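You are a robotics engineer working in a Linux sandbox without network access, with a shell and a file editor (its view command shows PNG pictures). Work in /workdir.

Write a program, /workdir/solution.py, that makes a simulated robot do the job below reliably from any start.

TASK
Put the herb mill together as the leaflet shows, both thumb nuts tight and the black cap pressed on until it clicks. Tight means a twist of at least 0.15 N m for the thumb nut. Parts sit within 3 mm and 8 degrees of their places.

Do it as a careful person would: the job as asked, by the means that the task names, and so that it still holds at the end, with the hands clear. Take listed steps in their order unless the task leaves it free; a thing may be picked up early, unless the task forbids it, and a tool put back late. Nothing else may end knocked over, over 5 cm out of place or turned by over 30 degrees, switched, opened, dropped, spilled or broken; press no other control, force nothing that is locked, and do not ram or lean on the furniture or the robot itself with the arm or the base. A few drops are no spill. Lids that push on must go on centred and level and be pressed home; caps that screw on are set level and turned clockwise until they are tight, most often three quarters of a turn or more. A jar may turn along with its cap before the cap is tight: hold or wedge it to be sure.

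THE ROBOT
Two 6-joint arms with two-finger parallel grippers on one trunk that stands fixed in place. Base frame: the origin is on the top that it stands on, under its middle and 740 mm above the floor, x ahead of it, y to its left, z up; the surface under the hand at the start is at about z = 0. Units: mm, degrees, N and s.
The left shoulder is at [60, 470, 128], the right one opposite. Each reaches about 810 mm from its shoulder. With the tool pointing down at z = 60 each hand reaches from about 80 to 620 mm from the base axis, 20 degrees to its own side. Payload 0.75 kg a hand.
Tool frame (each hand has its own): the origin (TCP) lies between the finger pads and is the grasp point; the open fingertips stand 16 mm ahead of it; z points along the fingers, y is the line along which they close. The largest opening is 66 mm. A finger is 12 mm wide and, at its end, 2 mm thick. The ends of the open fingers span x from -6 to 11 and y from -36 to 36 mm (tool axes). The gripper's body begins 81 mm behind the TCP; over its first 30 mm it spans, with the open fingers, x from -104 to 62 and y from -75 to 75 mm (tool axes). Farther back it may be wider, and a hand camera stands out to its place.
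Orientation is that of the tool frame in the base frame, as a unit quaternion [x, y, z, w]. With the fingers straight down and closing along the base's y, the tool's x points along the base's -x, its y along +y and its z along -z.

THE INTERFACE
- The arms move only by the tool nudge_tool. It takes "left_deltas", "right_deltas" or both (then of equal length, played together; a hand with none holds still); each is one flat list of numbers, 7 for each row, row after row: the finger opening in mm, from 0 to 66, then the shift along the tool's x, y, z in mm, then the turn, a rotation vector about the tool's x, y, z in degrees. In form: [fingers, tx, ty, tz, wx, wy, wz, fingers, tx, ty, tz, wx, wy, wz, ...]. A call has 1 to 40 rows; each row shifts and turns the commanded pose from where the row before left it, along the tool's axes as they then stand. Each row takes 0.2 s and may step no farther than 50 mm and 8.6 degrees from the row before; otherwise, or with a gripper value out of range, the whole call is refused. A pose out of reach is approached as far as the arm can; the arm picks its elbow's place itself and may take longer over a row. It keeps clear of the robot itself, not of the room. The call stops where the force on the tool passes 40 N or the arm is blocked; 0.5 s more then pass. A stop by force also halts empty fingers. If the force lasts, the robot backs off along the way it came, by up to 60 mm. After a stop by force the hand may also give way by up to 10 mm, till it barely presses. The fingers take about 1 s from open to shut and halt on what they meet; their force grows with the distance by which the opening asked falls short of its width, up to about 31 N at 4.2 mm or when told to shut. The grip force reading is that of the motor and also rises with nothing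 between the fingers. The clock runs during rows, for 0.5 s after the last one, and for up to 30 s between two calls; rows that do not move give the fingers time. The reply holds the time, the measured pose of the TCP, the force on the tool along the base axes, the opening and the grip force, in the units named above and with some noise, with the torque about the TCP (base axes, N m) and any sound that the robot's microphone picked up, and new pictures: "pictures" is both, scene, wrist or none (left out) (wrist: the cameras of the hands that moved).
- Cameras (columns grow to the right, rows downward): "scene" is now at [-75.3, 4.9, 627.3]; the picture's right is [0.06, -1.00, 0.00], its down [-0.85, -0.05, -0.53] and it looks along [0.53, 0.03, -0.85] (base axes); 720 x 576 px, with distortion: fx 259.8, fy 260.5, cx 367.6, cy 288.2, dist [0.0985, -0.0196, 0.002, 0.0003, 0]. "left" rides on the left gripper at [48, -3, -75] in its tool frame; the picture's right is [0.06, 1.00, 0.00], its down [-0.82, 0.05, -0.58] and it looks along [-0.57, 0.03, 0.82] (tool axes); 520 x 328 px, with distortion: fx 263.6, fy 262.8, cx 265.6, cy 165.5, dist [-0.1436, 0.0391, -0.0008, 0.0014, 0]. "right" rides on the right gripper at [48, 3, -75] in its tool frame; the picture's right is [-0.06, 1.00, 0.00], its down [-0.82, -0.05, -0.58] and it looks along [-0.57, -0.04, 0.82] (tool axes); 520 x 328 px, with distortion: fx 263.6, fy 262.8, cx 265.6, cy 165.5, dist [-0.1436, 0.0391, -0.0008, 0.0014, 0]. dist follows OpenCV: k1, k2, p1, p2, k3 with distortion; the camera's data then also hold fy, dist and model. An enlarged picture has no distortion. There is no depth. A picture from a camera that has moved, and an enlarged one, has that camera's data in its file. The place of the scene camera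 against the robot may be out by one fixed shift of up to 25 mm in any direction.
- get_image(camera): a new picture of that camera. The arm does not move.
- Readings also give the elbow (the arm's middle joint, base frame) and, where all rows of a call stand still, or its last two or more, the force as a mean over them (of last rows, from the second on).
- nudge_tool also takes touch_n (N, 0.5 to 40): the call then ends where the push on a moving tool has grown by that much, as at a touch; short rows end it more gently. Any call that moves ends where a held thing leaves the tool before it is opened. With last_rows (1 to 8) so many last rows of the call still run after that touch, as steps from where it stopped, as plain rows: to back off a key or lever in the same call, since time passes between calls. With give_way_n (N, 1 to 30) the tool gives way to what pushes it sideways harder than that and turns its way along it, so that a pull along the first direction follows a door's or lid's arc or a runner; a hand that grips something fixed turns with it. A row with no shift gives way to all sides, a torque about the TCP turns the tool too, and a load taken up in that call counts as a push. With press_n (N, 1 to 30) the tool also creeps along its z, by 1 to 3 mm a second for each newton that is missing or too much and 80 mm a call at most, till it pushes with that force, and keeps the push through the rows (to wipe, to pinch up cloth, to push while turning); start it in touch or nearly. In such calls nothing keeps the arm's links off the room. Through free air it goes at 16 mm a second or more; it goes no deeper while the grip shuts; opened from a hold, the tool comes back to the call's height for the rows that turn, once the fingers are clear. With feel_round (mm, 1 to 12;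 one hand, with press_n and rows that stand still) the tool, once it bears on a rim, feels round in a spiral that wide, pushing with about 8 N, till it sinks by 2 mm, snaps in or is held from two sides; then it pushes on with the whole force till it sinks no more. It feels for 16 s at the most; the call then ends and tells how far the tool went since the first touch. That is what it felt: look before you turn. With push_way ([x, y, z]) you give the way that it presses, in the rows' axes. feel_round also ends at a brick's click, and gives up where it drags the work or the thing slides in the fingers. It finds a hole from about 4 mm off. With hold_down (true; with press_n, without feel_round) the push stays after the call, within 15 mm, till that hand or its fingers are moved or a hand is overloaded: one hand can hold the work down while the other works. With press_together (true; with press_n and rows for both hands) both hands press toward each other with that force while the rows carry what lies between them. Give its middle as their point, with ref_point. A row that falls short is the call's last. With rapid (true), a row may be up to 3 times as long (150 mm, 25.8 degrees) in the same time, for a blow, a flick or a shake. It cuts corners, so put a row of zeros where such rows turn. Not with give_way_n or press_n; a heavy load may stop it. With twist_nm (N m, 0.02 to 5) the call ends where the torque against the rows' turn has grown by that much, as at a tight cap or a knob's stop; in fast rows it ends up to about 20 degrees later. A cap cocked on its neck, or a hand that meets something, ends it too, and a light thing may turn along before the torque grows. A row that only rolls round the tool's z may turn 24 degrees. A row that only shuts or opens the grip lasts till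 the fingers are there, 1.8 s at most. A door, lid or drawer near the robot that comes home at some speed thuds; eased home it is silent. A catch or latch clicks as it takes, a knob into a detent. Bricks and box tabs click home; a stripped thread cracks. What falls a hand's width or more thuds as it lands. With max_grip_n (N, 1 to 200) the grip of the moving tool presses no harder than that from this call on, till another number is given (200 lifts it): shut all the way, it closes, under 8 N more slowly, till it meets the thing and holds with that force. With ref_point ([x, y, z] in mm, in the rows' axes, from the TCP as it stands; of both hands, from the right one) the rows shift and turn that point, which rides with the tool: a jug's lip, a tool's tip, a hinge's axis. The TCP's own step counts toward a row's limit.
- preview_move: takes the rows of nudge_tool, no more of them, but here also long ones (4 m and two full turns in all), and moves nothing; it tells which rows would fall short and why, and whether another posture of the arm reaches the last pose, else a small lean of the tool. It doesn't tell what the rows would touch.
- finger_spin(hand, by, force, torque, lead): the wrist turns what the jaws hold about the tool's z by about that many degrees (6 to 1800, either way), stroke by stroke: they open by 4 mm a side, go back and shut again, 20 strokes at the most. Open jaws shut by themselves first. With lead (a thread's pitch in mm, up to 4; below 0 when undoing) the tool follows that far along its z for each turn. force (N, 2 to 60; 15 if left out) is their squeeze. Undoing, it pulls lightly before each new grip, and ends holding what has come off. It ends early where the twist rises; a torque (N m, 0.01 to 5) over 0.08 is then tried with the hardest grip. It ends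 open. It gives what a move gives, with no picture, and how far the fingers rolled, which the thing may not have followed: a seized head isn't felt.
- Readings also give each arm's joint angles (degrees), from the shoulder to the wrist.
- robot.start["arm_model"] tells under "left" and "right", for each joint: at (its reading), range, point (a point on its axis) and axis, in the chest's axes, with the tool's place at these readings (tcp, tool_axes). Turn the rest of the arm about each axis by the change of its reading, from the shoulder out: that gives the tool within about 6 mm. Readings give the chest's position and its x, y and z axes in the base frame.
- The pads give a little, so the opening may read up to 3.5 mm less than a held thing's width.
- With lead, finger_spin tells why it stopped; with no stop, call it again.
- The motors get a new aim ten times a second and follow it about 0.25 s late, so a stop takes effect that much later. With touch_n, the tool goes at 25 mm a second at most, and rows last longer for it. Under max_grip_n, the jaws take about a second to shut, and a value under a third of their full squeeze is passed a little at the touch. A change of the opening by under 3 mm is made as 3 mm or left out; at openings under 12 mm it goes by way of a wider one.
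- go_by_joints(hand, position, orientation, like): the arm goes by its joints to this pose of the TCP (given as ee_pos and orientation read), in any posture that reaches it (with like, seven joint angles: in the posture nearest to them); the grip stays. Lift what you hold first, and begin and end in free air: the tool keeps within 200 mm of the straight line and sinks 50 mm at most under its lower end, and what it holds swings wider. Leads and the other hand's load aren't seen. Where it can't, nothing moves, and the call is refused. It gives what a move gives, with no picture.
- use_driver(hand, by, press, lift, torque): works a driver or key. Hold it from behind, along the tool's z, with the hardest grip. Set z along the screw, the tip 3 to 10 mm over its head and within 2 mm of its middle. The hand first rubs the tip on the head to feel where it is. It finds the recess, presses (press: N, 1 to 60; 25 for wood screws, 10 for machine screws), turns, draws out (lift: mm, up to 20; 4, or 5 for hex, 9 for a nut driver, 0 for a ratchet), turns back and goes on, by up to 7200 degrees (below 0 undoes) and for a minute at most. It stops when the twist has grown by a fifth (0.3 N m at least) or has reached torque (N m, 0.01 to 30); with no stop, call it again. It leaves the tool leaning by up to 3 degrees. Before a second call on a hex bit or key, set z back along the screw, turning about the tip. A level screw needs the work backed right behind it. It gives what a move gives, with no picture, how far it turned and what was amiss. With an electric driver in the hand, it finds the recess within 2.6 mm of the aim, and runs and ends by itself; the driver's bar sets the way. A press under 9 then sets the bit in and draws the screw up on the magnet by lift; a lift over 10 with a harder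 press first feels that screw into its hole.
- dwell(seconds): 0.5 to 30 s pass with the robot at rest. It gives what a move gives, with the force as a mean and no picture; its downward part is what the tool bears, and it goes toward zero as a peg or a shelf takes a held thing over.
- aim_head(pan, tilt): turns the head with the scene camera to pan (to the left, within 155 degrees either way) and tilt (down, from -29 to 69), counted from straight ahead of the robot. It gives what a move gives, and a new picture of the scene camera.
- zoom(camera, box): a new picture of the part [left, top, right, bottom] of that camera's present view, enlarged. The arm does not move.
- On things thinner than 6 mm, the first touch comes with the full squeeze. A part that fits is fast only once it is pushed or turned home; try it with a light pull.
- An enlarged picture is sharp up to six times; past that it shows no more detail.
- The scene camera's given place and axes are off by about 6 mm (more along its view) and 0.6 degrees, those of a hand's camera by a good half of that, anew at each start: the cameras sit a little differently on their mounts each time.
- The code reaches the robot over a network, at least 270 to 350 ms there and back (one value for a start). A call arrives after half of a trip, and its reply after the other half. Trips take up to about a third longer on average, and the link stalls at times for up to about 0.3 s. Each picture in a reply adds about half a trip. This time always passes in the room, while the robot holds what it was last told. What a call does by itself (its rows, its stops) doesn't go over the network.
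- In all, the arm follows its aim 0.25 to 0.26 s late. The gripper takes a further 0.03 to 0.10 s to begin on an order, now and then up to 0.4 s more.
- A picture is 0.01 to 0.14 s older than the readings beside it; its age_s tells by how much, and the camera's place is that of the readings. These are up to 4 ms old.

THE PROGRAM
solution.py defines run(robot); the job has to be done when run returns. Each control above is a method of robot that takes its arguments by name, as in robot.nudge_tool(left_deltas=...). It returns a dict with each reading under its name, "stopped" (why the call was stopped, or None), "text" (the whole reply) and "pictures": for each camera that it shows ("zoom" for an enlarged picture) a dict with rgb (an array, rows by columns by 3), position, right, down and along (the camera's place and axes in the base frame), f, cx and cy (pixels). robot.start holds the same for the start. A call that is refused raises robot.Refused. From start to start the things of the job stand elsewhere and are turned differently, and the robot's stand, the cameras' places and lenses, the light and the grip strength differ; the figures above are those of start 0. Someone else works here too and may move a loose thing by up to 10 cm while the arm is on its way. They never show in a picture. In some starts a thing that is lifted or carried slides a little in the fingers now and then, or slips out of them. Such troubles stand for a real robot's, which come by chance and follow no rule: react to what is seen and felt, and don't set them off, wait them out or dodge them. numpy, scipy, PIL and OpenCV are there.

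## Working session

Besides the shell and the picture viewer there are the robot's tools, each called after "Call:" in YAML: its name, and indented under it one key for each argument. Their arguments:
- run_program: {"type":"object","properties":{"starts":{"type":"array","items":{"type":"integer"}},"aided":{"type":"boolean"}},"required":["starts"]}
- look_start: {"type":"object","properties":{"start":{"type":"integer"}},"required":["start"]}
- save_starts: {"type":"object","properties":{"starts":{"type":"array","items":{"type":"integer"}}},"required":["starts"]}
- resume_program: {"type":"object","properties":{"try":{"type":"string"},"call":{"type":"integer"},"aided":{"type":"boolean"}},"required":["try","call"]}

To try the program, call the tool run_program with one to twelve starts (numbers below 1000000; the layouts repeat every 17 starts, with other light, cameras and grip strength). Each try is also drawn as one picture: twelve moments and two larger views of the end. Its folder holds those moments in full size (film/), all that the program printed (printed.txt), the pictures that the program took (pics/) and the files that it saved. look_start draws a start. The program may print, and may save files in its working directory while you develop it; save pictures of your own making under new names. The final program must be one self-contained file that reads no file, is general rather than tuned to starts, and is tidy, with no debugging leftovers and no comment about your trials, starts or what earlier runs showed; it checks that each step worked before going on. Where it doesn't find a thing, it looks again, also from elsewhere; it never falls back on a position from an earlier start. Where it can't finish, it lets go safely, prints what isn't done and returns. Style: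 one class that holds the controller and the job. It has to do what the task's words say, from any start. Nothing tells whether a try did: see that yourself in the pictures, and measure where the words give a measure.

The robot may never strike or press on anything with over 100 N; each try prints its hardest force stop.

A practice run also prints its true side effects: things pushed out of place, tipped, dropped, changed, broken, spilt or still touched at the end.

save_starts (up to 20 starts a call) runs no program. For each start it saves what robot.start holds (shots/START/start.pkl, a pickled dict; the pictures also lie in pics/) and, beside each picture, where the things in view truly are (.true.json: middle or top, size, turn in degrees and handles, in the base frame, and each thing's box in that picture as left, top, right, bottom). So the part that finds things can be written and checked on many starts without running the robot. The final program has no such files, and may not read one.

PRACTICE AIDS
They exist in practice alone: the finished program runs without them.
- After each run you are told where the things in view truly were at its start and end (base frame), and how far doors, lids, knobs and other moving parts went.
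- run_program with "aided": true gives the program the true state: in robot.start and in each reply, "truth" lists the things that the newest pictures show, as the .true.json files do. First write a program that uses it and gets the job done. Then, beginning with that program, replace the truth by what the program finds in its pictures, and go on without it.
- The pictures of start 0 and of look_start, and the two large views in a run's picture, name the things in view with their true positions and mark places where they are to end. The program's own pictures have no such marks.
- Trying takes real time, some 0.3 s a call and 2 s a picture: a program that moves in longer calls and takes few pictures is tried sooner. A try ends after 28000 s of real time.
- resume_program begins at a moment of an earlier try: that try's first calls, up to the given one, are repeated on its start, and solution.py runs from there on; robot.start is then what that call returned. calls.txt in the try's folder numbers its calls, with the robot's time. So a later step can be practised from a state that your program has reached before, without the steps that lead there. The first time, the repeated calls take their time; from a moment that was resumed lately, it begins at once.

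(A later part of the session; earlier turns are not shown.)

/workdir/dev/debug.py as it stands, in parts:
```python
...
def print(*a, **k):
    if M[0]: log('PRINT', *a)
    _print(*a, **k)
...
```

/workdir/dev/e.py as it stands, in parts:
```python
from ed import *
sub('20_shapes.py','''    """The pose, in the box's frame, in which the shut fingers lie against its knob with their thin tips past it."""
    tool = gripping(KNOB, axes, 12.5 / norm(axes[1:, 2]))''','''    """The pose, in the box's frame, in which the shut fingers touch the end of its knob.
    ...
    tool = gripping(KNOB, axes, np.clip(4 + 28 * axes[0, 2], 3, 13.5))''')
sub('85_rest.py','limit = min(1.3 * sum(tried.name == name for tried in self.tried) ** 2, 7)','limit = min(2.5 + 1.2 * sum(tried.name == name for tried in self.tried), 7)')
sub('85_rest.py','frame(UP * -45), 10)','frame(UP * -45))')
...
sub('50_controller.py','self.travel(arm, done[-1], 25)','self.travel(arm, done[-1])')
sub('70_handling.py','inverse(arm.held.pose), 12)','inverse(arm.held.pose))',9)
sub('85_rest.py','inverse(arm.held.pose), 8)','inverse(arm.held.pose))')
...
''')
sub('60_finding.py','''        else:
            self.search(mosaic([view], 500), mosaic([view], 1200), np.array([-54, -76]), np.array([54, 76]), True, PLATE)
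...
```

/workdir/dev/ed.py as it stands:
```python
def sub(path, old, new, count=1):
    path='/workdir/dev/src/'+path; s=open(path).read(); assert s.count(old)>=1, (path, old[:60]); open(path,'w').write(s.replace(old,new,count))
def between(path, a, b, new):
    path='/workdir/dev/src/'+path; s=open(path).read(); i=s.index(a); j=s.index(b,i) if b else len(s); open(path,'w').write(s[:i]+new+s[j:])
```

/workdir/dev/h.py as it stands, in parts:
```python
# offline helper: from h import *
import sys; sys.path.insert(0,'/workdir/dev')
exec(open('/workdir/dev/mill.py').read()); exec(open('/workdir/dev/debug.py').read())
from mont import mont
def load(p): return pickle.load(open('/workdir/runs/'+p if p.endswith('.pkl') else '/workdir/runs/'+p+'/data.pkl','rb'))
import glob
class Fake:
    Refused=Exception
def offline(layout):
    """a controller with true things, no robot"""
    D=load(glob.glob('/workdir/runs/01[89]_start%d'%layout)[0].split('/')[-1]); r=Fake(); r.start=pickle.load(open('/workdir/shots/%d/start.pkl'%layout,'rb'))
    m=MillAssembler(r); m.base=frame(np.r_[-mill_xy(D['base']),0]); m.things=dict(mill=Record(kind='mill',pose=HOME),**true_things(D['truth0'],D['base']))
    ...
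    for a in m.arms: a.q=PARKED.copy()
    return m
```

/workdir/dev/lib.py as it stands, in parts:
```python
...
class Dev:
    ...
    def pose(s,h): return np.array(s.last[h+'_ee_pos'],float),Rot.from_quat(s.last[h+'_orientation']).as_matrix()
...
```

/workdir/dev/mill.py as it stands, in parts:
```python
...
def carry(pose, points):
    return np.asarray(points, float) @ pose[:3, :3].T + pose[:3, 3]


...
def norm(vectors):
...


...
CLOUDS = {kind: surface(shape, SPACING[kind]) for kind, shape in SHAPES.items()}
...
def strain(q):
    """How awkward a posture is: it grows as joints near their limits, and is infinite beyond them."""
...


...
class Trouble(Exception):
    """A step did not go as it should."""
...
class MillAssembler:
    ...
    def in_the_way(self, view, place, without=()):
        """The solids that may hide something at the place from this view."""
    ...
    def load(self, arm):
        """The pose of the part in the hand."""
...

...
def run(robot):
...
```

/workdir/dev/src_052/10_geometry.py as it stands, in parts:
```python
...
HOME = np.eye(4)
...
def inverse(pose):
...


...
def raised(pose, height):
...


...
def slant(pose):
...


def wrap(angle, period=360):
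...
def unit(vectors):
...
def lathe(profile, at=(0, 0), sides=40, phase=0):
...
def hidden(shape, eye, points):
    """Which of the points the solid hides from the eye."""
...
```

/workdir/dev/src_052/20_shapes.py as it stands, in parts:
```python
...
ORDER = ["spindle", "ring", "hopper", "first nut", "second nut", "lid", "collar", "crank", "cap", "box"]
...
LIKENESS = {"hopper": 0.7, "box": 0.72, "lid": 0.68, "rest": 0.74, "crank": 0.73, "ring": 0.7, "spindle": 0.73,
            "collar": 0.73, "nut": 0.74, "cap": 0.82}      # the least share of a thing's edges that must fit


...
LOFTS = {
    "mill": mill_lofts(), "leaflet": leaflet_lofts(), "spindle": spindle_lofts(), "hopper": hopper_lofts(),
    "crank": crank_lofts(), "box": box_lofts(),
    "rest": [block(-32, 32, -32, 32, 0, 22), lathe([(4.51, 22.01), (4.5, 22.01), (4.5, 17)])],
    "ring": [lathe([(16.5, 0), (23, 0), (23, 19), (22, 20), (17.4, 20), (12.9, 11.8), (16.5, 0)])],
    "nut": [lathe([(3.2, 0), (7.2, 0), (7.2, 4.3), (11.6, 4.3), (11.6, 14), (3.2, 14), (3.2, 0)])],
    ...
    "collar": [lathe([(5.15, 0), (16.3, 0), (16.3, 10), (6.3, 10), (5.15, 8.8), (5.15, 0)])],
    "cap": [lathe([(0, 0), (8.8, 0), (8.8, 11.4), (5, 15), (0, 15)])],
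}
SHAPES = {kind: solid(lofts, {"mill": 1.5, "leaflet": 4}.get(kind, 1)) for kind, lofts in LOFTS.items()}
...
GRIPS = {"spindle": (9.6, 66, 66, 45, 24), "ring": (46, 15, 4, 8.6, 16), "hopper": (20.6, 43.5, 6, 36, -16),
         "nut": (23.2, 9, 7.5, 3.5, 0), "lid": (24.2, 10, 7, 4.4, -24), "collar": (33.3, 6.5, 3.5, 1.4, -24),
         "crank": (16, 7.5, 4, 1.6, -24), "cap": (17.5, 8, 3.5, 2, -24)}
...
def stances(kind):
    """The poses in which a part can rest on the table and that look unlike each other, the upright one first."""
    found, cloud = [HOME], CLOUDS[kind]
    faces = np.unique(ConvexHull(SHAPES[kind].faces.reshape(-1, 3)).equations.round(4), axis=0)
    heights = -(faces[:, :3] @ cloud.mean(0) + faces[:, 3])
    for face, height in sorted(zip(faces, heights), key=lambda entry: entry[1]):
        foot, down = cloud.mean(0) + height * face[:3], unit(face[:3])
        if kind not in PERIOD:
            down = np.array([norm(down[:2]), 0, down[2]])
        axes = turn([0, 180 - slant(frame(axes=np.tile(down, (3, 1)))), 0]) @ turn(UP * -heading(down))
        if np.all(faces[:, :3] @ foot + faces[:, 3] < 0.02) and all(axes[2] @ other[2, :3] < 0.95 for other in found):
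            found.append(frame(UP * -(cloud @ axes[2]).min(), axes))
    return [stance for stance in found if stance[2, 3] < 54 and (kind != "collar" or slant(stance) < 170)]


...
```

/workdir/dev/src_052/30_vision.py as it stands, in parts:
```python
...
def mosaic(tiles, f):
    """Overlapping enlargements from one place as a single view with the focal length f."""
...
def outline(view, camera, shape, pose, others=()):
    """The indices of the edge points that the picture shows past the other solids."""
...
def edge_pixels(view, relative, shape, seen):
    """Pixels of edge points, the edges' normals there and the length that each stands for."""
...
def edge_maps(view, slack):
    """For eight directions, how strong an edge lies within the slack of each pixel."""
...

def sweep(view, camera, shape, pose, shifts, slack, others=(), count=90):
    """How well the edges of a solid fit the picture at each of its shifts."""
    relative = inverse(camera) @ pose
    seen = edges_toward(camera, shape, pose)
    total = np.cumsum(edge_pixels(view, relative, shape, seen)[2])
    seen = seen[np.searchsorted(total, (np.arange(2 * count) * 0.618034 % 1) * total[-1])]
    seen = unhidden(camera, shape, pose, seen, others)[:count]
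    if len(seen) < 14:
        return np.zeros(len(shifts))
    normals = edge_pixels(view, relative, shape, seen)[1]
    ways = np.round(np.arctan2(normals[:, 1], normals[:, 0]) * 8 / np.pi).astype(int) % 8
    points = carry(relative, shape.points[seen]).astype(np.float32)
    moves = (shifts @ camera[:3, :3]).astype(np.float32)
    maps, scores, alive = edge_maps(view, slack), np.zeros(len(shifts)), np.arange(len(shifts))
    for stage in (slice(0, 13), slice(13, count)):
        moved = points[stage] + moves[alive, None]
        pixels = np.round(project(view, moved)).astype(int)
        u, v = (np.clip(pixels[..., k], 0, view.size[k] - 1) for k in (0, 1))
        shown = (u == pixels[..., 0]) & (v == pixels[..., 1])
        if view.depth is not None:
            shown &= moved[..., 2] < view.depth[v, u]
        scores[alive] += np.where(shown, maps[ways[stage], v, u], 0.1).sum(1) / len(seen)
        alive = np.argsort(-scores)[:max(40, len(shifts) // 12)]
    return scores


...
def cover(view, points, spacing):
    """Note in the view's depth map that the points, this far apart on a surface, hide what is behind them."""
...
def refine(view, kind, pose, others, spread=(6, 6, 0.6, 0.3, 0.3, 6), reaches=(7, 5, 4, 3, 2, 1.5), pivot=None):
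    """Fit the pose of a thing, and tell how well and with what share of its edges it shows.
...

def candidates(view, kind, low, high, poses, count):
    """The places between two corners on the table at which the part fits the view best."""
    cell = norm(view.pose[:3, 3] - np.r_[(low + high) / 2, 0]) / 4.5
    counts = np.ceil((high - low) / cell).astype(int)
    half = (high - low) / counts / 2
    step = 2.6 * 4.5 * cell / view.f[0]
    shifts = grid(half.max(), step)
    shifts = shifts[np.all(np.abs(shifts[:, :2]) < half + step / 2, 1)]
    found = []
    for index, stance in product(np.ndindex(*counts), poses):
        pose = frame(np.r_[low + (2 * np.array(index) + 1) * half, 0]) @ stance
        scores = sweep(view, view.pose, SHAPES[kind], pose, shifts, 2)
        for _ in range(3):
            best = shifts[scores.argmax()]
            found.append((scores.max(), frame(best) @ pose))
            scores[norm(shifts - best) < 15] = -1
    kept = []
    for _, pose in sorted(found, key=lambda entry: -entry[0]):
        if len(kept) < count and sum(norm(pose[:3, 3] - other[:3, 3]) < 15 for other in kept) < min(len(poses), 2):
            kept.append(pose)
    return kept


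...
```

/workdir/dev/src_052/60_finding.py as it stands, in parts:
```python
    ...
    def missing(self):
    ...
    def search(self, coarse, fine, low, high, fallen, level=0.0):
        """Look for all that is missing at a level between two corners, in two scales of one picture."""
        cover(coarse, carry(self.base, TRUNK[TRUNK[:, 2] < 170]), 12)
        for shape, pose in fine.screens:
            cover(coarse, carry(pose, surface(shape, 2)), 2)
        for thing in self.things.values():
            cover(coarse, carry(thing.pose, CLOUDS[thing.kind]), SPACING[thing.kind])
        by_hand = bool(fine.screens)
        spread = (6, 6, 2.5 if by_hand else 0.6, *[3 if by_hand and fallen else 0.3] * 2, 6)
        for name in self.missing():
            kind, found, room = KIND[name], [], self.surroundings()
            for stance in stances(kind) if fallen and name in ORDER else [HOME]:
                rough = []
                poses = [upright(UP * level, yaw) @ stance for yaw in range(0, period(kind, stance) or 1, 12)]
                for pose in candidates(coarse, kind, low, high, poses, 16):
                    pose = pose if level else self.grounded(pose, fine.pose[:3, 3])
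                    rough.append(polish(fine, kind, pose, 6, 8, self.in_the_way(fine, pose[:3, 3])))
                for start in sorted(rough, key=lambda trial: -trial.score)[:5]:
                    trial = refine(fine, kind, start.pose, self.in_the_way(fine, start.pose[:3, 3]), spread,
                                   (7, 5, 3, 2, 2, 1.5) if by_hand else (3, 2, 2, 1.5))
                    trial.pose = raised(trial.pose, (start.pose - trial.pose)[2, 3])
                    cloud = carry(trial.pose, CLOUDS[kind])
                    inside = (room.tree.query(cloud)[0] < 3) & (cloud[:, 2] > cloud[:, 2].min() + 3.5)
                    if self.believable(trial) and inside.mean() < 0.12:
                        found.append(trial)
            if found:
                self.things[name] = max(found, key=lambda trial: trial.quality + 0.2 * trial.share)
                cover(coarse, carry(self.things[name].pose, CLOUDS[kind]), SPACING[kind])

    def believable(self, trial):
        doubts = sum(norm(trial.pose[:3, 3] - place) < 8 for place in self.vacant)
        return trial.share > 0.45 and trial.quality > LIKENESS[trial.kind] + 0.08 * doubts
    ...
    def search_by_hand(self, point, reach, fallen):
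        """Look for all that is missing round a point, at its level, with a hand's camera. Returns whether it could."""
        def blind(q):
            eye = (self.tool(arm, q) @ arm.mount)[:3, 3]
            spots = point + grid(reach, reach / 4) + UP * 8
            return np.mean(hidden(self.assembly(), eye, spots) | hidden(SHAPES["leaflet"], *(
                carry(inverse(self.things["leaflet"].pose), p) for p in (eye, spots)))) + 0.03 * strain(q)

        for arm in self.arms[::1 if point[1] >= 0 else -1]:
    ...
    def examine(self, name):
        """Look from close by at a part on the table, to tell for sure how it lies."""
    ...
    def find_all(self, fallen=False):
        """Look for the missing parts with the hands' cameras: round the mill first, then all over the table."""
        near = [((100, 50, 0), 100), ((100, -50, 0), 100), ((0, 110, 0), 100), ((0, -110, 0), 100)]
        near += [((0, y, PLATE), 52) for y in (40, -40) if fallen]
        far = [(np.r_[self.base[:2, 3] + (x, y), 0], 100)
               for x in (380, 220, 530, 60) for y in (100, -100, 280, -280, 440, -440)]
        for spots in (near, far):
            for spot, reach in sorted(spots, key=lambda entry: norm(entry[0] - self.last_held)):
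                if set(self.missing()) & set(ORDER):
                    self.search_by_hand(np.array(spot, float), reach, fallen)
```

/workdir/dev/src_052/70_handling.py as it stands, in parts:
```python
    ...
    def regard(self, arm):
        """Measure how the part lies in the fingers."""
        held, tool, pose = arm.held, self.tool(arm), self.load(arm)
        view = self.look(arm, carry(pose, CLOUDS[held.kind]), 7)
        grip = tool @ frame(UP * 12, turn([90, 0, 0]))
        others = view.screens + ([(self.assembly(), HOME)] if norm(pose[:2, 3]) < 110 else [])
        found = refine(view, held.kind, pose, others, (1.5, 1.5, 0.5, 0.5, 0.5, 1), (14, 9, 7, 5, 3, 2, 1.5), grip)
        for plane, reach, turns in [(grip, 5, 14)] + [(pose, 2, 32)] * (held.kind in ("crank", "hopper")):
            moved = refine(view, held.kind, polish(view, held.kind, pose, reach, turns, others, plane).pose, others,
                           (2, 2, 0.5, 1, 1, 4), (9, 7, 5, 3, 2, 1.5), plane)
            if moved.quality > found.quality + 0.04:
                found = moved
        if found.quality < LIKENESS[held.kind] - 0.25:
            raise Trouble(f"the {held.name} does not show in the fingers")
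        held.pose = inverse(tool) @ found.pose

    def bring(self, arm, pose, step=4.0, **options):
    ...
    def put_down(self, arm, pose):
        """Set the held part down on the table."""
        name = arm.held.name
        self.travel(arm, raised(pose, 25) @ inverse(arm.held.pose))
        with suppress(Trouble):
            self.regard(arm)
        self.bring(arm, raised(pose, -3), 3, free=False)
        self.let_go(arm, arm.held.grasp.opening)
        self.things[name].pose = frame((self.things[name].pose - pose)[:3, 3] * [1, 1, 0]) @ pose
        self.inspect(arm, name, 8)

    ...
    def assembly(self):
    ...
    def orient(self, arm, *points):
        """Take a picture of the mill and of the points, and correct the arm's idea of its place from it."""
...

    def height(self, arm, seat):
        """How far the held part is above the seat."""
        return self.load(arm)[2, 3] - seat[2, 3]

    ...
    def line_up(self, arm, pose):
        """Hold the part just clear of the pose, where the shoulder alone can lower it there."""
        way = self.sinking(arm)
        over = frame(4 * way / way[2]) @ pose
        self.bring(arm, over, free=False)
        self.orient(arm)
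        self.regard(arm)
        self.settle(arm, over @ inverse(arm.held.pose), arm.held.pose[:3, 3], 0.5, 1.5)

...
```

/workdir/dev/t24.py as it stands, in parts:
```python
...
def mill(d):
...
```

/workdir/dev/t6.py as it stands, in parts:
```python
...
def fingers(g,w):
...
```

```bash
cd /workdir/dev; cat > t44.py <<'E'
from t40 import *
D=sorted(pickle.load(open('ft0.pkl','rb'))+pickle.load(open('ft1.pkl','rb')),key=lambda f:(f.kind,f.real,f.by))
R=int(sys.argv[1])
for f in D:
    if f.kind not in sys.argv[2:]: continue
    def good(t): return f.real and norm(carry(t.pose,CLOUDS[f.kind].mean(0))[:2]-f.tat[:2])<(20 if f.kind in('nut','cap','collar') else 45) and abs(t.stance-f.ttilt)<20
    H=[t for t in f.hyps if t.share>0.45]
    g=max([t for t in H if good(t)],key=lambda t:t.ft[R][0],default=None); b=sorted([t for t in H if not good(t)],key=lambda t:-(t.ft[R][2]-0.35*t.ft[R][1]))
    s=lambda t:'t%3.0f q%.2f e%.2f L%3.0f X%4.0f'%(t.stance,t.quality,t.ft[R][0],t.ft[R][1],t.ft[R][2]-0.35*t.ft[R][1]) if t else ' '*28
    print(f.kind[:4],f.by,'%-9s'%f'{f.run[1:3]}.{f.run[9:]}#{f.n}',s(g),'|',' | '.join(s(t) for t in b[:1]))
E
python3 t44.py 1 nut cap collar box ring crank hopper lid spindle
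```

```text
box hand 51.36#512 t  0 q0.96 e0.87 L931 X 483 | t180 q0.95 e0.89 L485 X 264
box hand 52.0#619  t  0 q0.93 e0.83 L838 X 405 | t180 q0.84 e0.79 L427 X 186
box hand 52.12#1244 t  0 q0.97 e0.85 L977 X 488 | t180 q0.95 e0.87 L446 X 231
box hand 52.2#268  t  0 q0.95 e0.92 L946 X 535 | t180 q0.99 e0.93 L372 X 214
box hand 52.4#383  t  0 q0.97 e0.87 L821 X 423 | t180 q0.98 e0.88 L464 X 248
box hand 52.4#411  t  0 q0.94 e0.82 L897 X 417 | t180 q0.90 e0.79 L457 X 203
box head 51.36#509 t  0 q0.93 e0.83 L843 X 404 | t180 q0.88 e0.86 L495 X 252
box head 52.0#616  t  0 q0.78 e0.87 L932 X 482 | t180 q0.99 e0.87 L521 X 273
box head 52.12#1241 t  0 q0.94 e0.89 L956 X 518 | t180 q0.95 e0.91 L548 X 306
box head 52.4#380  t  0 q0.95 e0.88 L932 X 494 | t180 q0.94 e0.90 L517 X 285
box head 52.4#408  t  0 q0.85 e0.77 L798 X 338 | t180 q0.94 e0.82 L451 X 213
box head 52.2#265  t  0 q0.96 e0.85 L927 X 459 | t180 q0.94 e0.83 L530 X 254
cap hand 52.0#385                               | t136 q0.84 e0.62 L 80 X  22
cap hand 52.0#486                               | t180 q0.51 e0.46 L103 X  11
cap hand 52.1#250                               | t136 q0.66 e0.61 L 78 X  21
cap hand 52.1#287                               | 
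cap hand 52.12#657                              | t 90 q0.79 e0.72 L 48 X  18
cap hand 52.0#268                               | t136 q0.76 e0.54 L 80 X  16
cap hand 52.0#519                               | t136 q0.77 e0.54 L 85 X  16
cap hand 52.1#239                               | t136 q0.67 e0.64 L 78 X  23
cap hand 52.1#268                               | 
cap hand 52.1#310                               | 
cap hand 52.12#540                              | t180 q0.56 e0.47 L100 X  12
cap hand 52.12#767                              | t 90 q0.85 e0.57 L 42 X   9
cap hand 52.2#226                               | t180 q0.81 e0.64 L 85 X  25
cap hand 52.4#297                               | t136 q0.53 e0.52 L 94 X  16
cap hand 52.0#200  t  0 q0.83 e0.91 L113 X  63 | t180 q0.64 e0.69 L121 X  41
cap hand 52.1#224  t 90 q0.95 e0.82 L113 X  53 | t  0 q0.52 e0.56 L116 X  25
cap hand 52.1#351  t 90 q0.90 e0.72 L100 X  37 | t  0 q0.68 e0.59 L100 X  24
cap hand 52.10#145 t180 q0.87 e0.83 L117 X  56 | t  0 q0.79 e0.71 L117 X  42
cap hand 52.4#208  t  0 q0.82 e0.90 L113 X  62 | t180 q0.62 e0.70 L121 X  42
cap hand 52.9#198  t 90 q0.87 e0.78 L112 X  48 | t  0 q0.73 e0.59 L119 X  29
cap hand 52.9#228  t 90 q0.97 e0.78 L124 X  54 | t  0 q0.71 e0.59 L119 X  28
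cap hand 52.0#210  t  0 q0.85 e0.91 L111 X  62 | t180 q0.66 e0.69 L119 X  40
cap hand 52.0#312  t 90 q0.87 e0.69 L115 X  39 | t  0 q0.66 e0.55 L112 X  22
cap hand 52.0#366  t 90 q0.88 e0.65 L 93 X  28 | t  0 q0.65 e0.61 L 92 X  24
cap hand 52.0#429  t 90 q0.68 e0.39 L 55 X   2 | t136 q0.59 e0.35 L 69 X   0
cap hand 52.1#196  t180 q0.84 e0.86 L118 X  61 | t  0 q0.78 e0.76 L119 X  49
cap hand 52.4#219  t  0 q0.81 e0.89 L114 X  62 | t180 q0.58 e0.69 L121 X  41
cap hand 52.5#150  t180 q0.85 e0.76 L121 X  49 | t  0 q0.77 e0.66 L114 X  35
cap hand 52.9#213  t 90 q0.97 e0.78 L123 X  53 | t  0 q0.71 e0.58 L119 X  27
cap head 52.0#250  t 90 q0.81 e0.73 L 91 X  35 | t  0 q0.60 e0.66 L106 X  32
cap head 52.0#279  t 90 q0.81 e0.73 L 90 X  34 | t  0 q0.70 e0.65 L106 X  32
cap head 52.0#325  t 90 q0.82 e0.73 L 90 X  34 | t  0 q0.67 e0.66 L106 X  33
cap head 52.1#193  t180 q0.87 e0.83 L108 X  52 | t  0 q0.86 e0.78 L101 X  43
cap head 52.2#218  t 90 q0.57 e0.47 L 52 X   6 | t180 q0.69 e0.58 L118 X  28
cap head 52.5#147  t180 q0.90 e0.75 L 85 X  34 | t  0 q0.90 e0.68 L 77 X  26
cap head 52.0#197  t  0 q0.91 e0.62 L 84 X  22 | t136 q0.69 e0.62 L 81 X  22
cap head 52.10#142 t180 q0.90 e0.72 L119 X  44 | t  0 q0.86 e0.66 L110 X  34
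cap head 52.4#205  t  0 q0.96 e0.78 L 99 X  43 | t180 q0.76 e0.69 L107 X  37
cap head 52.4#259  t 90 q0.72 e0.66 L 99 X  31 | t  0 q0.62 e0.65 L106 X  32
coll hand 51.35#560                              | t 90 q0.88 e0.65 L 44 X  13
coll head 51.35#544                              | t 90 q0.88 e0.67 L 88 X  28
coll head 52.5#255                               | t 90 q0.65 e0.63 L 92 X  26
coll head 52.1#444                               | t 90 q0.82 e0.66 L111 X  35
coll hand 52.10#187 t  0 q0.91 e0.90 L216 X 118 | t 90 q0.38 e0.49 L163 X  23
coll hand 52.2#368  t 90 q0.90 e0.73 L139 X  54 | t  0 q0.50 e0.29 L210 X -13
coll hand 52.9#253  t  0 q0.90 e0.90 L220 X 122 | t 90 q0.29 e0.34 L151 X  -2
coll hand 46.18#585 t  0 q0.81 e0.93 L199 X 115 | t 90 q0.38 e0.28 L 90 X  -6
coll hand 51.35#574 t  0 q0.97 e0.90 L216 X 118 | t 90 q0.39 e0.50 L165 X  25
coll hand 52.0#591  t  0 q0.89 e0.94 L189 X 111 | t 90 q0.34 e0.31 L123 X  -5
coll hand 52.4#355                               | t  0 q0.86 e0.92 L217 X 125
coll hand 52.5#263  t  0 q0.87 e0.92 L173 X  99 | t 90 q0.41 e0.57 L177 X  39
coll head 46.18#582 t  0 q0.87 e0.91 L187 X 106 | t 90 q0.52 e0.52 L161 X  27
coll head 51.35#571 t  0 q0.86 e0.92 L192 X 109 | t 90 q0.37 e0.46 L163 X  17
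coll head 52.0#588  t  0 q0.86 e0.91 L187 X 105 | t 90 q0.48 e0.48 L149 X  19
coll head 52.4#352                               | t  0 q0.82 e0.89 L197 X 106
coll head 52.10#184 t  0 q0.88 e0.89 L221 X 118 | t 90 q0.45 e0.62 L196 X  53
coll head 52.2#365  t 90 q0.88 e0.72 L135 X  51 | t  0 q0.49 e0.38 L186 X   5
coll head 52.9#250  t  0 q0.85 e0.89 L193 X 105 | t 90 q0.50 e0.64 L159 X  46
cran hand 52.12#1077                              | t 74 q0.64 e0.68 L196 X  65
cran hand 52.12#1281                              | t 74 q0.90 e0.71 L235 X  84
cran hand 52.12#935                              | t 74 q0.68 e0.65 L244 X  74
cran hand 52.12#1167                              | t 74 q0.74 e0.67 L224 X  71
cran hand 52.12#1396                              | t 74 q0.77 e0.56 L170 X  36
cran hand 52.10#242 t 74 q0.88 e0.75 L348 X 140 | t161 q0.56 e0.52 L260 X  43
cran hand 52.4#262  t 74 q0.91 e0.70 L354 X 124 | t152 q0.48 e0.40 L310 X  16
cran hand 51.31#444 t161 q0.87 e0.83 L282 X 135 | t  0 q0.52 e0.49 L340 X  48
cran hand 51.38#452 t  0 q0.87 e0.77 L331 X 141 | t152 q0.65 e0.54 L369 X  68
cran head 51.31#441 t161 q0.76 e0.80 L311 X 140 | t  0 q0.44 e0.45 L352 X  35
cran head 51.38#449 t  0 q0.87 e0.68 L229 X  75 | t 74 q0.41 e0.60 L282 X  71
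cran head 52.12#871 t 74 q0.73 e0.68 L319 X 107 | t  0 q0.41 e0.47 L343 X  40
cran head 52.4#259  t 74 q0.78 e0.61 L357 X  93 | t161 q0.50 e0.50 L268 X  39
cran head 52.10#239 t 74 q0.86 e0.69 L388 X 131 | t152 q0.55 e0.49 L331 X  46
hopp hand 52.9#324                               | t 77 q0.73 e0.58 L388 X  89
hopp hand 52.9#310                               | t 77 q0.59 e0.59 L382 X  90
hopp hand 52.9#338                               | t 77 q0.86 e0.57 L384 X  86
hopp hand 52.1#422  t  0 q0.84 e0.83 L1139 X 549 | t180 q0.42 e0.34 L858 X  -8
hopp hand 52.12#1373 t  0 q0.81 e0.80 L1182 X 530 | t180 q0.36 e0.31 L923 X -39
hopp hand 46.30#151 t  0 q0.84 e0.82 L1204 X 560 | t180 q0.37 e0.36 L918 X   9
hopp hand 51.32#118 t  0 q0.85 e0.78 L1117 X 481 | t 77 q0.41 e0.35 L1277 X   4
hopp hand 51.39#136 t  0 q0.85 e0.78 L1245 X 540 | t 77 q0.50 e0.41 L1288 X  80
hopp hand 51.47#130 t  0 q0.90 e0.76 L1155 X 476 | t 77 q0.50 e0.40 L1320 X  65
hopp head 46.30#148 t  0 q0.87 e0.80 L1225 X 554 | t 77 q0.42 e0.40 L1327 X  70
hopp head 51.32#115 t  0 q0.86 e0.77 L1157 X 483 | t180 q0.50 e0.33 L899 X -21
hopp head 51.39#133 t  0 q0.82 e0.78 L1242 X 530 | t 77 q0.42 e0.42 L1321 X  90
hopp head 51.47#127 t  0 q0.83 e0.77 L1179 X 496 | t 77 q0.45 e0.40 L1310 X  67
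hopp head 52.1#419  t  0 q0.84 e0.80 L1378 X 613 | t 77 q0.49 e0.47 L922 X 112
hopp head 52.12#1370 t  0 q0.83 e0.73 L1198 X 452 | t180 q0.41 e0.31 L946 X -33
lid hand 52.9#279  t  0 q0.94 e0.87 L409 X 211 | t180 q0.55 e0.60 L291 X  72
lid hand 52.2#326  t  0 q0.92 e0.86 L409 X 206 | t180 q0.69 e0.59 L290 X  70
lid hand 52.5#208  t  0 q0.91 e0.92 L378 X 217 | t180 q0.79 e0.82 L286 X 134
lid head 52.2#323  t  0 q0.77 e0.83 L423 X 203 | t180 q0.74 e0.88 L299 X 158
lid head 52.5#205  t  0 q0.76 e0.84 L473 X 230 | t180 q0.75 e0.88 L336 X 178
lid head 52.9#276  t  0 q0.90 e0.84 L407 X 200 | t180 q0.70 e0.85 L289 X 145
nut hand 52.2#139                               | t 44 q0.81 e0.54 L 96 X  18
nut hand 52.2#175                               | t 90 q0.59 e0.54 L 71 X  13
nut hand 52.2#237                               | t 90 q0.75 e0.58 L 62 X  14
nut hand 52.2#268                               | t 90 q0.83 e0.42 L 41 X   3
nut hand 52.2#342                               | t 90 q0.77 e0.49 L 87 X  12
nut hand 52.12#73                               | t 44 q0.72 e0.51 L 92 X  14
nut hand 52.2#124                               | t 90 q0.82 e0.49 L 89 X  12
nut hand 52.2#154                               | t 44 q0.73 e0.52 L 99 X  17
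nut hand 52.2#196                               | t 90 q0.83 e0.57 L 60 X  13
nut hand 52.2#383                               | t 90 q0.84 e0.47 L 71 X   9
nut head 51.47#317                              | 
nut hand 52.0#184  t  0 q0.93 e0.89 L135 X  72 | t 44 q0.68 e0.72 L132 X  50
nut hand 52.10#119 t180 q0.80 e0.83 L177 X  84 | t  0 q0.86 e0.82 L130 X  62
nut hand 52.4#145  t180 q0.83 e0.79 L184 X  81 | t  0 q0.79 e0.89 L137 X  74
nut hand 52.4#174  t 90 q0.95 e0.73 L126 X  48 | t180 q0.58 e0.50 L179 X  27
nut hand 46.17#286 t  0 q0.94 e0.93 L130 X  75 | t180 q0.54 e0.58 L175 X  40
nut hand 46.18#170 t  0 q0.97 e0.92 L131 X  75 | t180 q0.55 e0.57 L176 X  39
nut hand 46.21#167 t180 q0.83 e0.77 L180 X  75 | t  0 q0.80 e0.88 L133 X  70
nut hand 46.27#167 t  0 q0.87 e0.86 L137 X  70 | t 44 q0.70 e0.70 L133 X  47
nut hand 46.28#167 t  0 q0.87 e0.90 L136 X  74 | t 44 q0.73 e0.73 L133 X  51
nut hand 46.30#408 t  0 q0.99 e0.93 L132 X  76 | t180 q0.55 e0.58 L177 X  41
nut hand 52.1#131  t  0 q0.96 e0.93 L133 X  77 | t 44 q0.62 e0.70 L122 X  42
nut hand 52.1#154  t 90 q0.93 e0.68 L120 X  39 | t180 q0.43 e0.41 L173 X  10
nut hand 52.5#125  t180 q0.83 e0.70 L146 X  51 | t  0 q0.98 e0.94 L106 X  63
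nut hand 52.9#134  t180 q0.81 e0.76 L178 X  72 | t  0 q0.77 e0.88 L135 X  71
nut head 46.17#283 t  0 q0.85 e0.92 L120 X  68 | t 44 q0.74 e0.78 L118 X  51
nut head 46.18#167 t  0 q0.88 e0.91 L120 X  67 | t 44 q0.64 e0.81 L110 X  51
nut head 46.21#164 t180 q0.93 e0.83 L171 X  82 | t  0 q0.93 e0.85 L136 X  68
nut head 46.27#164 t  0 q0.96 e0.89 L139 X  75 | t180 q0.61 e0.63 L177 X  50
nut head 46.28#164 t  0 q0.91 e0.86 L128 X  66 | t180 q0.55 e0.62 L162 X  43
nut head 46.30#405 t  0 q0.87 e0.92 L118 X  67 | t 44 q0.80 e0.81 L116 X  53
nut head 52.1#128  t  0 q0.98 e0.88 L137 X  72 | t 44 q0.65 e0.76 L119 X  49
nut head 52.1#151  t 90 q0.81 e0.58 L102 X  23 | t180 q0.51 e0.53 L156 X  29
nut head 52.5#122  t180 q0.83 e0.83 L159 X  75 | t  0 q0.93 e0.86 L124 X  63
nut head 52.9#131  t180 q0.86 e0.82 L162 X  77 | t  0 q0.91 e0.85 L127 X  64
nut head 52.0#181  t  0 q0.90 e0.89 L121 X  66 | t180 q0.52 e0.65 L158 X  47
nut head 52.10#116 t180 q0.87 e0.81 L156 X  72 | t  0 q0.87 e0.83 L124 X  59
nut head 52.4#142  t180 q0.87 e0.86 L170 X  86 | t  0 q0.90 e0.87 L132 X  69
nut head 52.4#171  t 90 q0.61 e0.60 L121 X  30 | t 44 q0.72 e0.71 L122 X  45
ring hand 52.1#373  t  0 q0.85 e0.90 L483 X 264 | t180 q0.64 e0.77 L365 X 153
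ring hand 52.1#397  t  0 q0.81 e0.88 L484 X 255 | t180 q0.61 e0.74 L367 X 145
ring hand 52.10#216 t  0 q0.88 e0.84 L485 X 237 | t180 q0.63 e0.72 L352 X 130
ring hand 46.23#93  t  0 q0.77 e0.91 L464 X 259 | t180 q0.54 e0.82 L353 X 165
ring hand 46.30#88  t  0 q0.93 e0.92 L483 X 273 | t180 q0.72 e0.83 L357 X 170
ring hand 52.0#544  t180 q0.90 e0.88 L366 X 194 | t  0 q0.58 e0.78 L486 X 210
ring hand 52.5#233  t  0 q0.82 e0.87 L479 X 251 | t180 q0.59 e0.82 L375 X 177
ring head 46.23#90  t  0 q0.84 e0.81 L400 X 185 | t180 q0.77 e0.76 L347 X 143
ring head 46.30#85  t  0 q0.90 e0.84 L391 X 190 | t180 q0.78 e0.80 L344 X 153
ring head 52.0#541  t180 q0.73 e0.85 L381 X 189 | t  0 q0.65 e0.77 L426 X 178
ring head 52.5#230  t  0 q0.82 e0.83 L374 X 178 | t180 q0.70 e0.78 L320 X 138
ring head 52.1#370  t  0 q0.83 e0.88 L412 X 218 | t180 q0.75 e0.84 L358 X 177
ring head 52.1#394  t  0 q0.81 e0.86 L403 X 204 | t180 q0.72 e0.82 L352 X 166
ring head 52.10#213 t  0 q0.83 e0.84 L441 X 217 | t180 q0.72 e0.78 L381 X 165
spin hand 52.12#1447                              | t 97 q0.67 e0.41 L144 X   9
spin hand 52.0#120  t 97 q0.89 e0.74 L330 X 130 | t  0 q0.44 e0.14 L230 X -49
spin hand 52.1#97   t 97 q0.79 e0.69 L333 X 113 | t  0 q0.37 e0.13 L210 X -47
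spin hand 52.10#72  t 97 q0.72 e0.71 L347 X 125 | t  0 q0.57 e0.29 L245 X -14
spin hand 52.10#93  t 97 q0.79 e0.72 L338 X 125 | t  0 q0.50 e0.32 L163 X  -6
spin hand 52.12#102 t 97 q0.80 e0.70 L347 X 120 | t  0 q0.45 e0.27 L158 X -12
spin hand 52.2#71   t 97 q0.88 e0.71 L275 X 101 | t  0 q0.44 e0.20 L278 X -42
spin hand 52.2#91   t 97 q0.90 e0.71 L276 X 100 | t  0 q0.47 e0.18 L271 X -45
spin hand 52.4#97   t 97 q0.78 e0.76 L365 X 148 | t  0 q0.27 e0.36 L290 X   2
spin hand 52.1#87   t 97 q0.80 e0.70 L330 X 116 | t  0 q0.37 e0.18 L260 X -44
spin hand 52.1#107  t 97 q0.81 e0.70 L326 X 116 | t  0 q0.37 e0.18 L265 X -45
spin hand 52.10#82  t 97 q0.78 e0.71 L338 X 123 | t  0 q0.47 e0.31 L173 X  -7
spin hand 52.2#81   t 97 q0.85 e0.71 L279 X 101 | t  0 q0.40 e0.19 L277 X -45
spin hand 52.5#72   t 97 q0.86 e0.73 L342 X 132 | t  0 q0.41 e0.19 L221 X -34
spin hand 52.9#72   t 97 q0.87 e0.71 L324 X 116 | t  0 q0.30 e0.17 L294 X -52
spin head 52.1#84   t 97 q0.91 e0.65 L240 X  73 | t  0 q0.51 e0.41 L277 X  17
spin head 52.5#69   t 97 q0.74 e0.77 L334 X 139 | t  0 q0.20 e0.18 L252 X -43
spin head 52.9#69   t 97 q0.84 e0.67 L308 X  98 | t  0 q0.30 e0.27 L268 X -23
spin head 52.0#84   t 97 q0.82 e0.66 L301 X  94 | t  0 q0.33 e0.38 L290 X   7
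spin head 52.2#68   t 97 q0.80 e0.76 L339 X 139 | t  0 q0.40 e0.44 L215 X  18
```

```bash
cd /workdir/dev; python3 - <<'E'
from ed import *
sub('10_geometry.py','''"collar": 0.73, "nut": 0.74, "cap": 0.82}      # the least share of a thing's edges that must fit
''','''"collar": 0.73, "nut": 0.74, "cap": 0.77}      # the least share of a thing's edges that must fit
EVIDENCE = {"hopper": 250, "box": 200, "lid": 100, "crank": 130, "ring": 80, "spindle": 70,
            "collar": 60, "nut": 33, "cap": 38}      # the least evidence for a fallen part
''')
sub('10_geometry.py','''"cap": [lathe([(0, 0), (8.8, 0),''','''"cap": [lathe([(3.1, 5), (3.1, 1.1), (4.2, 0), (8.8, 0),''')
sub('20_shapes.py','''    return [stance for stance in found if stance[2, 3] < 54 and (kind != "collar" or slant(stance) < 170)]''',
'''    return [stance for stance in found if stance[2, 3] < 54 and abs(wrap(slant(stance), 90)) < 35
            and (kind != "collar" or slant(stance) < 170)]      # the collar is the same either way up''')
sub('30_vision.py','''def candidates(view''','''def evidence(view, kind, pose, others):
    """The length (mm) of a thing's edges that shows, less a fifth of all that should; edges on one line count once."""
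    distance = norm(view.pose[:3, 3] - pose[:3, 3])
    if view.f[0] > 3 * distance:
        view = mosaic([view], 2.5 * distance)
    seen = outline(view, view.pose, SHAPES[kind], pose, others)
    pixels, normals, lengths = edge_pixels(view, inverse(view.pose) @ pose, SHAPES[kind], seen)
    crowding = (np.exp(-norm(pixels[:, None] - pixels) ** 2 / 8) * np.abs(normals @ normals.T)) @ lengths / 5
    u, v = pixels.round().astype(int).T
    support = edge_maps(view, 1)[directions(normals), v, u]
    return (lengths / np.maximum(crowding, 1)) @ (support - 0.2) * distance / view.f[0]


def candidates(view''')
sub('30_vision.py','''    normals = edge_pixels(view, relative, shape, seen)[1]
    ways = np.round(np.arctan2(normals[:, 1], normals[:, 0]) * 8 / np.pi).astype(int) % 8
''','''    ways = directions(edge_pixels(view, relative, shape, seen)[1])
''')
sub('30_vision.py','''def sweep(view''','''def directions(normals):
    """Which of the edge maps applies to each normal."""
    return np.round(np.arctan2(normals[:, 1], normals[:, 0]) * 8 / np.pi).astype(int) % 8


def sweep(view''')
between('60_finding.py','''                for start in sorted(rough, key=lambda trial: -trial.score)[:5]:''','''                cover(coarse, carry(self.things[name].pose''','''                for start in sorted(rough, key=lambda trial: -trial.score)[:5]:
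                    others = self.in_the_way(fine, start.pose[:3, 3])
                    trial = refine(fine, kind, start.pose, others, spread,
                                   (7, 5, 3, 2, 2, 1.5) if by_hand else (3, 2, 2, 1.5))
                    fitted, trial.pose = trial.pose, raised(trial.pose, (start.pose - trial.pose)[2, 3])
                    cloud = carry(trial.pose, CLOUDS[kind])
                    inside = (room.tree.query(cloud)[0] < 3) & (cloud[:, 2] > cloud[:, 2].min() + 3.5)
                    if self.believable(trial) and inside.mean() < 0.12:
                        trial.evidence = evidence(fine, kind, fitted, others)
                        if stance is HOME or trial.evidence > EVIDENCE[kind]:
                            found.append(trial)
            if found:
                self.things[name] = max(found, key=lambda trial: trial.evidence)
''')
sub('60_finding.py','''            return np.mean(hidden(self.assembly(), eye, spots) | hidden(SHAPES["leaflet"], *(
                carry(inverse(self.things["leaflet"].pose), p) for p in (eye, spots)))) + 0.03 * strain(q)
''','''            steep = unit(eye - point)[2] > 0.92     # from straight above, a part looks much the same either way up
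            return np.mean(hidden(self.assembly(), eye, spots) | hidden(SHAPES["leaflet"], *(
                carry(inverse(self.things["leaflet"].pose), p) for p in (eye, spots)))) + 0.03 * strain(q) + 0.1 * steep
''')
sub('60_finding.py','''                if set(self.missing()) & set(ORDER):
                    self.search_by_hand(np.array(spot, float), reach, fallen)
''','''                sought = [name for name in self.missing() if name in ORDER]
                if sought:
                    self.search_by_hand(np.array(spot, float), reach, fallen)
                for name in sought:
                    if fallen and name in self.things:
                        self.examine(name)
''')
sub('70_handling.py','''        """Measure how the part lies in the fingers."""''','''        """Measure how the part lies in the fingers. Returns whether it shows there."""''')
sub('70_handling.py','''        if found.quality < LIKENESS[held.kind] - 0.25:
            raise Trouble(f"the {held.name} does not show in the fingers")
        held.pose = inverse(tool) @ found.pose
''','''        shows = found.quality > LIKENESS[held.kind] - 0.25
        if shows:
            held.pose = inverse(tool) @ found.pose
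        return shows
''')
sub('70_handling.py','''        with suppress(Trouble):
            self.regard(arm)
''','''        self.regard(arm)
''')
sub('70_handling.py','''        self.bring(arm, over, free=False)
        self.orient(arm)
        self.regard(arm)
''','''        self.bring(arm, over, free=False)
        self.check_load(arm)
''')
sub('70_handling.py','''    def height(self, arm, seat):''','''    def check_load(self, arm):
        """Measure the held part against the mill."""
        self.orient(arm)
        if not self.regard(arm):
            raise Trouble(f"the {arm.held.name} does not show in the fingers")

    def height(self, arm, seat):''')
sub('85_rest.py','''            self.orient(arm)
            self.regard(arm)
''','''            self.check_load(arm)
''')
E
cat ed.py; python3 build.py x9; python3 - <<'E'
from h import *
for k in LOFTS:
    if k in GRIPS or k=='box': print(k,[(round(slant(s)),round(s[2,3])) for s in stances(k)], stances(k)[0] is HOME)
E
sed -n 38,62p src/60_finding.py
```

```text
def sub(path, old, new, count=1):
    path='/workdir/dev/src/'+path; s=open(path).read(); assert s.count(old)>=1, (path, old[:60]); open(path,'w').write(s.replace(old,new,count))
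def between(path, a, b, new):
    path='/workdir/dev/src/'+path; s=open(path).read(); i=s.index(a); j=s.index(b,i) if b else len(s); open(path,'w').write(s[:i]+new+s[j:])
spindle [(0, 0), (97, 17)] True
hopper [(0, 0), (180, 48), (77, 27), (77, 27), (77, 27), (77, 27)] True
crank [(0, 0), (74, 9), (74, 9), (161, 14), (152, 15), (152, 15)] True
box [(0, 0), (180, 38), (90, 29), (90, 29), (90, 52), (90, 52)] True
ring [(0, 0), (180, 20), (90, 23)] True
nut [(0, 0), (180, 14), (44, 5), (90, 12)] True
lid [(0, 0), (180, 15)] True
collar [(0, 0), (90, 16)] True
cap [(0, 0), (180, 15), (90, 9), (136, 14)] True
        others = self.in_the_way(view, thing.pose[:3, 3], [name])
        found = refine(view, thing.kind, polish(view, thing.kind, thing.pose, reach, 3, others).pose, others,
                       reaches=(3, 2, 2, 1.5))
        if found.share > 0.4 and found.quality > LIKENESS[thing.kind] - 0.05:
            thing.pose = raised(found.pose, (thing.pose - found.pose)[2, 3])
        return found.share < 0.4 or found.quality > LIKENESS[thing.kind] - 0.05

    def search(self, coarse, fine, low, high, fallen, level=0.0):
        """Look for all that is missing at a level between two corners, in two scales of one picture."""
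        cover(coarse, carry(self.base, TRUNK[TRUNK[:, 2] < 170]), 12)
        for shape, pose in fine.screens:
            cover(coarse, carry(pose, surface(shape, 2)), 2)
        for thing in self.things.values():
            cover(coarse, carry(thing.pose, CLOUDS[thing.kind]), SPACING[thing.kind])
        by_hand = bool(fine.screens)
        spread = (6, 6, 2.5 if by_hand else 0.6, *[3 if by_hand and fallen else 0.3] * 2, 6)
        for name in self.missing():
            kind, found, room = KIND[name], [], self.surroundings()
            for stance in stances(kind) if fallen and name in ORDER else [HOME]:
                rough = []
                poses = [upright(UP * level, yaw) @ stance for yaw in range(0, period(kind, stance) or 1, 12)]
                for pose in candidates(coarse, kind, low, high, poses, 16):
                    pose = pose if level else self.grounded(pose, fine.pose[:3, 3])
                    rough.append(polish(fine, kind, pose, 6, 8, self.in_the_way(fine, pose[:3, 3])))
                for start in sorted(rough, key=lambda trial: -trial.score)[:5]:Traceback (most recent call last):
  File "<stdin>", line 2, in <module>
  File "/workdir/dev/ed.py", line 2, in sub
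    path='/workdir/dev/src/'+path; s=open(path).read(); assert s.count(old)>=1, (path, old[:60]); open(path,'w').write(s.replace(old,new,count))
                                                               ^^^^^^^^^^^^^^^
AssertionError: ('/workdir/dev/src/10_geometry.py', '"collar": 0.73, "nut": 0.74, "cap": 0.82}      # the least s')
```

```bash
cd /workdir/dev; grep -n "LIKENESS =\|^LOFTS\|^def stances\|^STUD_Y" src/*.py; head -5 src/20_shapes.py; cat build.py
```

```text
src/20_shapes.py:3:STUD_Y, SPINDLE_TOP, FLOOR, PLATE = 60.0, 168.0, 7.0, 67.1
src/20_shapes.py:7:LIKENESS = {"hopper": 0.7, "box": 0.72, "lid": 0.68, "rest": 0.74, "crank": 0.73, "ring": 0.7, "spindle": 0.73,
src/20_shapes.py:63:LOFTS = {
src/20_shapes.py:175:def stances(kind):
# ------------------------------------------------- the mill and its parts

STUD_Y, SPINDLE_TOP, FLOOR, PLATE = 60.0, 168.0, 7.0, 67.1
ORDER = ["spindle", "ring", "hopper", "first nut", "second nut", "lid", "collar", "crank", "cap", "box"]
KIND = {"hopper": "hopper", "box": "box", "lid": "lid", "spindle rest": "rest", "crank": "crank", "ring": "ring",
import glob,sys
src=''.join(open(f).read() for f in sorted(glob.glob('/workdir/dev/src/*.py')))
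open('/workdir/dev/mill.py','w').write(src)
if len(sys.argv)>1 and sys.argv[1]=='final': open('/workdir/solution.py','w').write(src)
elif len(sys.argv)>1: open('/workdir/solution.py','w').write(src+'\n'+open('/workdir/dev/debug.py').read()+'\n'+open(f'/workdir/dev/{sys.argv[1]}.py').read())
```

```bash
cd /workdir/dev; cat > ed.py <<'E'
import glob
def _find(text):
    hits=[p for p in sorted(glob.glob('/workdir/dev/src/*.py')) if text in open(p).read()]
    assert len(hits)==1 and open(hits[0]).read().count(text)==1,(hits,text[:70]); return hits[0]
def sub(old,new):
    p=_find(old); s=open(p).read(); open(p,'w').write(s.replace(old,new))
def between(a,b,new):
    p=_find(a); s=open(p).read(); i=s.index(a); j=s.index(b,i) if b else len(s); open(p,'w').write(s[:i]+new+s[j:])
E
python3 - <<'E'
from ed import *
sub('''"collar": 0.73, "nut": 0.74, "cap": 0.82}      # the least share of a thing's edges that must fit
''','''"collar": 0.73, "nut": 0.74, "cap": 0.77}      # the least share of a thing's edges that must fit
EVIDENCE = {"hopper": 250, "box": 200, "lid": 100, "crank": 130, "ring": 80, "spindle": 70,
            "collar": 60, "nut": 33, "cap": 38}      # the least evidence for a fallen part
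''')
sub('''"cap": [lathe([(0, 0), (8.8, 0),''','''"cap": [lathe([(3.1, 5), (3.1, 1.1), (4.2, 0), (8.8, 0),''')
sub('''    return [stance for stance in found if stance[2, 3] < 54 and (kind != "collar" or slant(stance) < 170)]''',
'''    return [stance for stance in found if stance[2, 3] < 54 and abs(wrap(slant(stance), 90)) < 35
            and (kind != "collar" or slant(stance) < 170)]      # the collar is the same either way up''')
sub('''def candidates(view''','''def evidence(view, kind, pose, others):
    """The length (mm) of a thing's edges that shows, less a fifth of all that should; edges on one line count once."""
    distance = norm(view.pose[:3, 3] - pose[:3, 3])
    if view.f[0] > 3 * distance:
        view = mosaic([view], 2.5 * distance)
    seen = outline(view, view.pose, SHAPES[kind], pose, others)
    pixels, normals, lengths = edge_pixels(view, inverse(view.pose) @ pose, SHAPES[kind], seen)
    crowding = (np.exp(-norm(pixels[:, None] - pixels) ** 2 / 8) * np.abs(normals @ normals.T)) @ lengths / 5
    u, v = pixels.round().astype(int).T
    support = edge_maps(view, 1)[directions(normals), v, u]
    return (lengths / np.maximum(crowding, 1)) @ (support - 0.2) * distance / view.f[0]


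def candidates(view''')
sub('''    normals = edge_pixels(view, relative, shape, seen)[1]
    ways = np.round(np.arctan2(normals[:, 1], normals[:, 0]) * 8 / np.pi).astype(int) % 8
''','''    ways = directions(edge_pixels(view, relative, shape, seen)[1])
''')
sub('''def sweep(view''','''def directions(normals):
    """Which of the edge maps applies to each normal."""
    return np.round(np.arctan2(normals[:, 1], normals[:, 0]) * 8 / np.pi).astype(int) % 8


def sweep(view''')
between('''                for start in sorted(rough, key=lambda trial: -trial.score)[:5]:''','''                cover(coarse, carry(self.things[name].pose''','''                for start in sorted(rough, key=lambda trial: -trial.score)[:5]:
                    others = self.in_the_way(fine, start.pose[:3, 3])
                    trial = refine(fine, kind, start.pose, others, spread,
                                   (7, 5, 3, 2, 2, 1.5) if by_hand else (3, 2, 2, 1.5))
                    seen, trial.pose = trial.pose, raised(trial.pose, (start.pose - trial.pose)[2, 3])
                    cloud = carry(trial.pose, CLOUDS[kind])
                    inside = (room.tree.query(cloud)[0] < 3) & (cloud[:, 2] > cloud[:, 2].min() + 3.5)
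                    if self.believable(trial) and inside.mean() < 0.12:
                        trial.evidence = evidence(fine, kind, seen, others)
                        if stance is HOME or trial.evidence > EVIDENCE[kind]:
                            found.append(trial)
            if found:
                self.things[name] = max(found, key=lambda trial: trial.evidence)
''')
sub('''            return np.mean(hidden(self.assembly(), eye, spots) | hidden(SHAPES["leaflet"], *(
                carry(inverse(self.things["leaflet"].pose), p) for p in (eye, spots)))) + 0.03 * strain(q)
''','''            steep = unit(eye - point)[2] > 0.92     # from straight above, a part looks much the same either way up
            return np.mean(hidden(self.assembly(), eye, spots) | hidden(SHAPES["leaflet"], *(
                carry(inverse(self.things["leaflet"].pose), p) for p in (eye, spots)))) + 0.03 * strain(q) + 0.1 * steep
''')
sub('''                if set(self.missing()) & set(ORDER):
                    self.search_by_hand(np.array(spot, float), reach, fallen)
''','''                sought = [name for name in self.missing() if name in ORDER]
                if sought:
                    self.search_by_hand(np.array(spot, float), reach, fallen)
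                for name in sought:
                    if fallen and name in self.things:
                        self.examine(name)
''')
sub('''        """Measure how the part lies in the fingers."""''','''        """Measure how the part lies in the fingers. Returns whether it shows there."""''')
sub('''        if found.quality < LIKENESS[held.kind] - 0.25:
            raise Trouble(f"the {held.name} does not show in the fingers")
        held.pose = inverse(tool) @ found.pose
''','''        shows = found.quality > LIKENESS[held.kind] - 0.25
        if shows:
            held.pose = inverse(tool) @ found.pose
        return shows
''')
sub('''        with suppress(Trouble):
            self.regard(arm)
''','''        self.regard(arm)
''')
sub('''        self.bring(arm, over, free=False)
        self.orient(arm)
        self.regard(arm)
''','''        self.bring(arm, over, free=False)
        self.check_load(arm)
''')
sub('''    def height(self, arm, seat):''','''    def check_load(self, arm):
        """Measure the held part against the mill."""
        self.orient(arm)
        if not self.regard(arm):
            raise Trouble(f"the {arm.held.name} does not show in the fingers")

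    def height(self, arm, seat):''')
sub('''            self.orient(arm)
            self.regard(arm)
''','''            self.check_load(arm)
''')
E
python3 build.py x9; python3 - <<'E'
from h import *
for k in LOFTS:
    if k in GRIPS or k=='box': print(k,[(round(slant(s)),round(s[2,3])) for s in stances(k)], stances(k)[0] is HOME)
E
```

```text
spindle [(0, 0), (97, 17)] True
hopper [(0, 0), (180, 48), (77, 27), (77, 27), (77, 27), (77, 27)] True
crank [(0, 0), (74, 9), (74, 9), (161, 14), (152, 15), (152, 15)] True
box [(0, 0), (180, 38), (90, 29), (90, 29), (90, 52), (90, 52)] True
ring [(0, 0), (180, 20), (90, 23)] True
nut [(0, 0), (180, 14), (90, 12)] True
lid [(0, 0), (180, 15)] True
collar [(0, 0), (90, 16)] True
cap [(0, 0), (180, 15), (90, 9)] True
```

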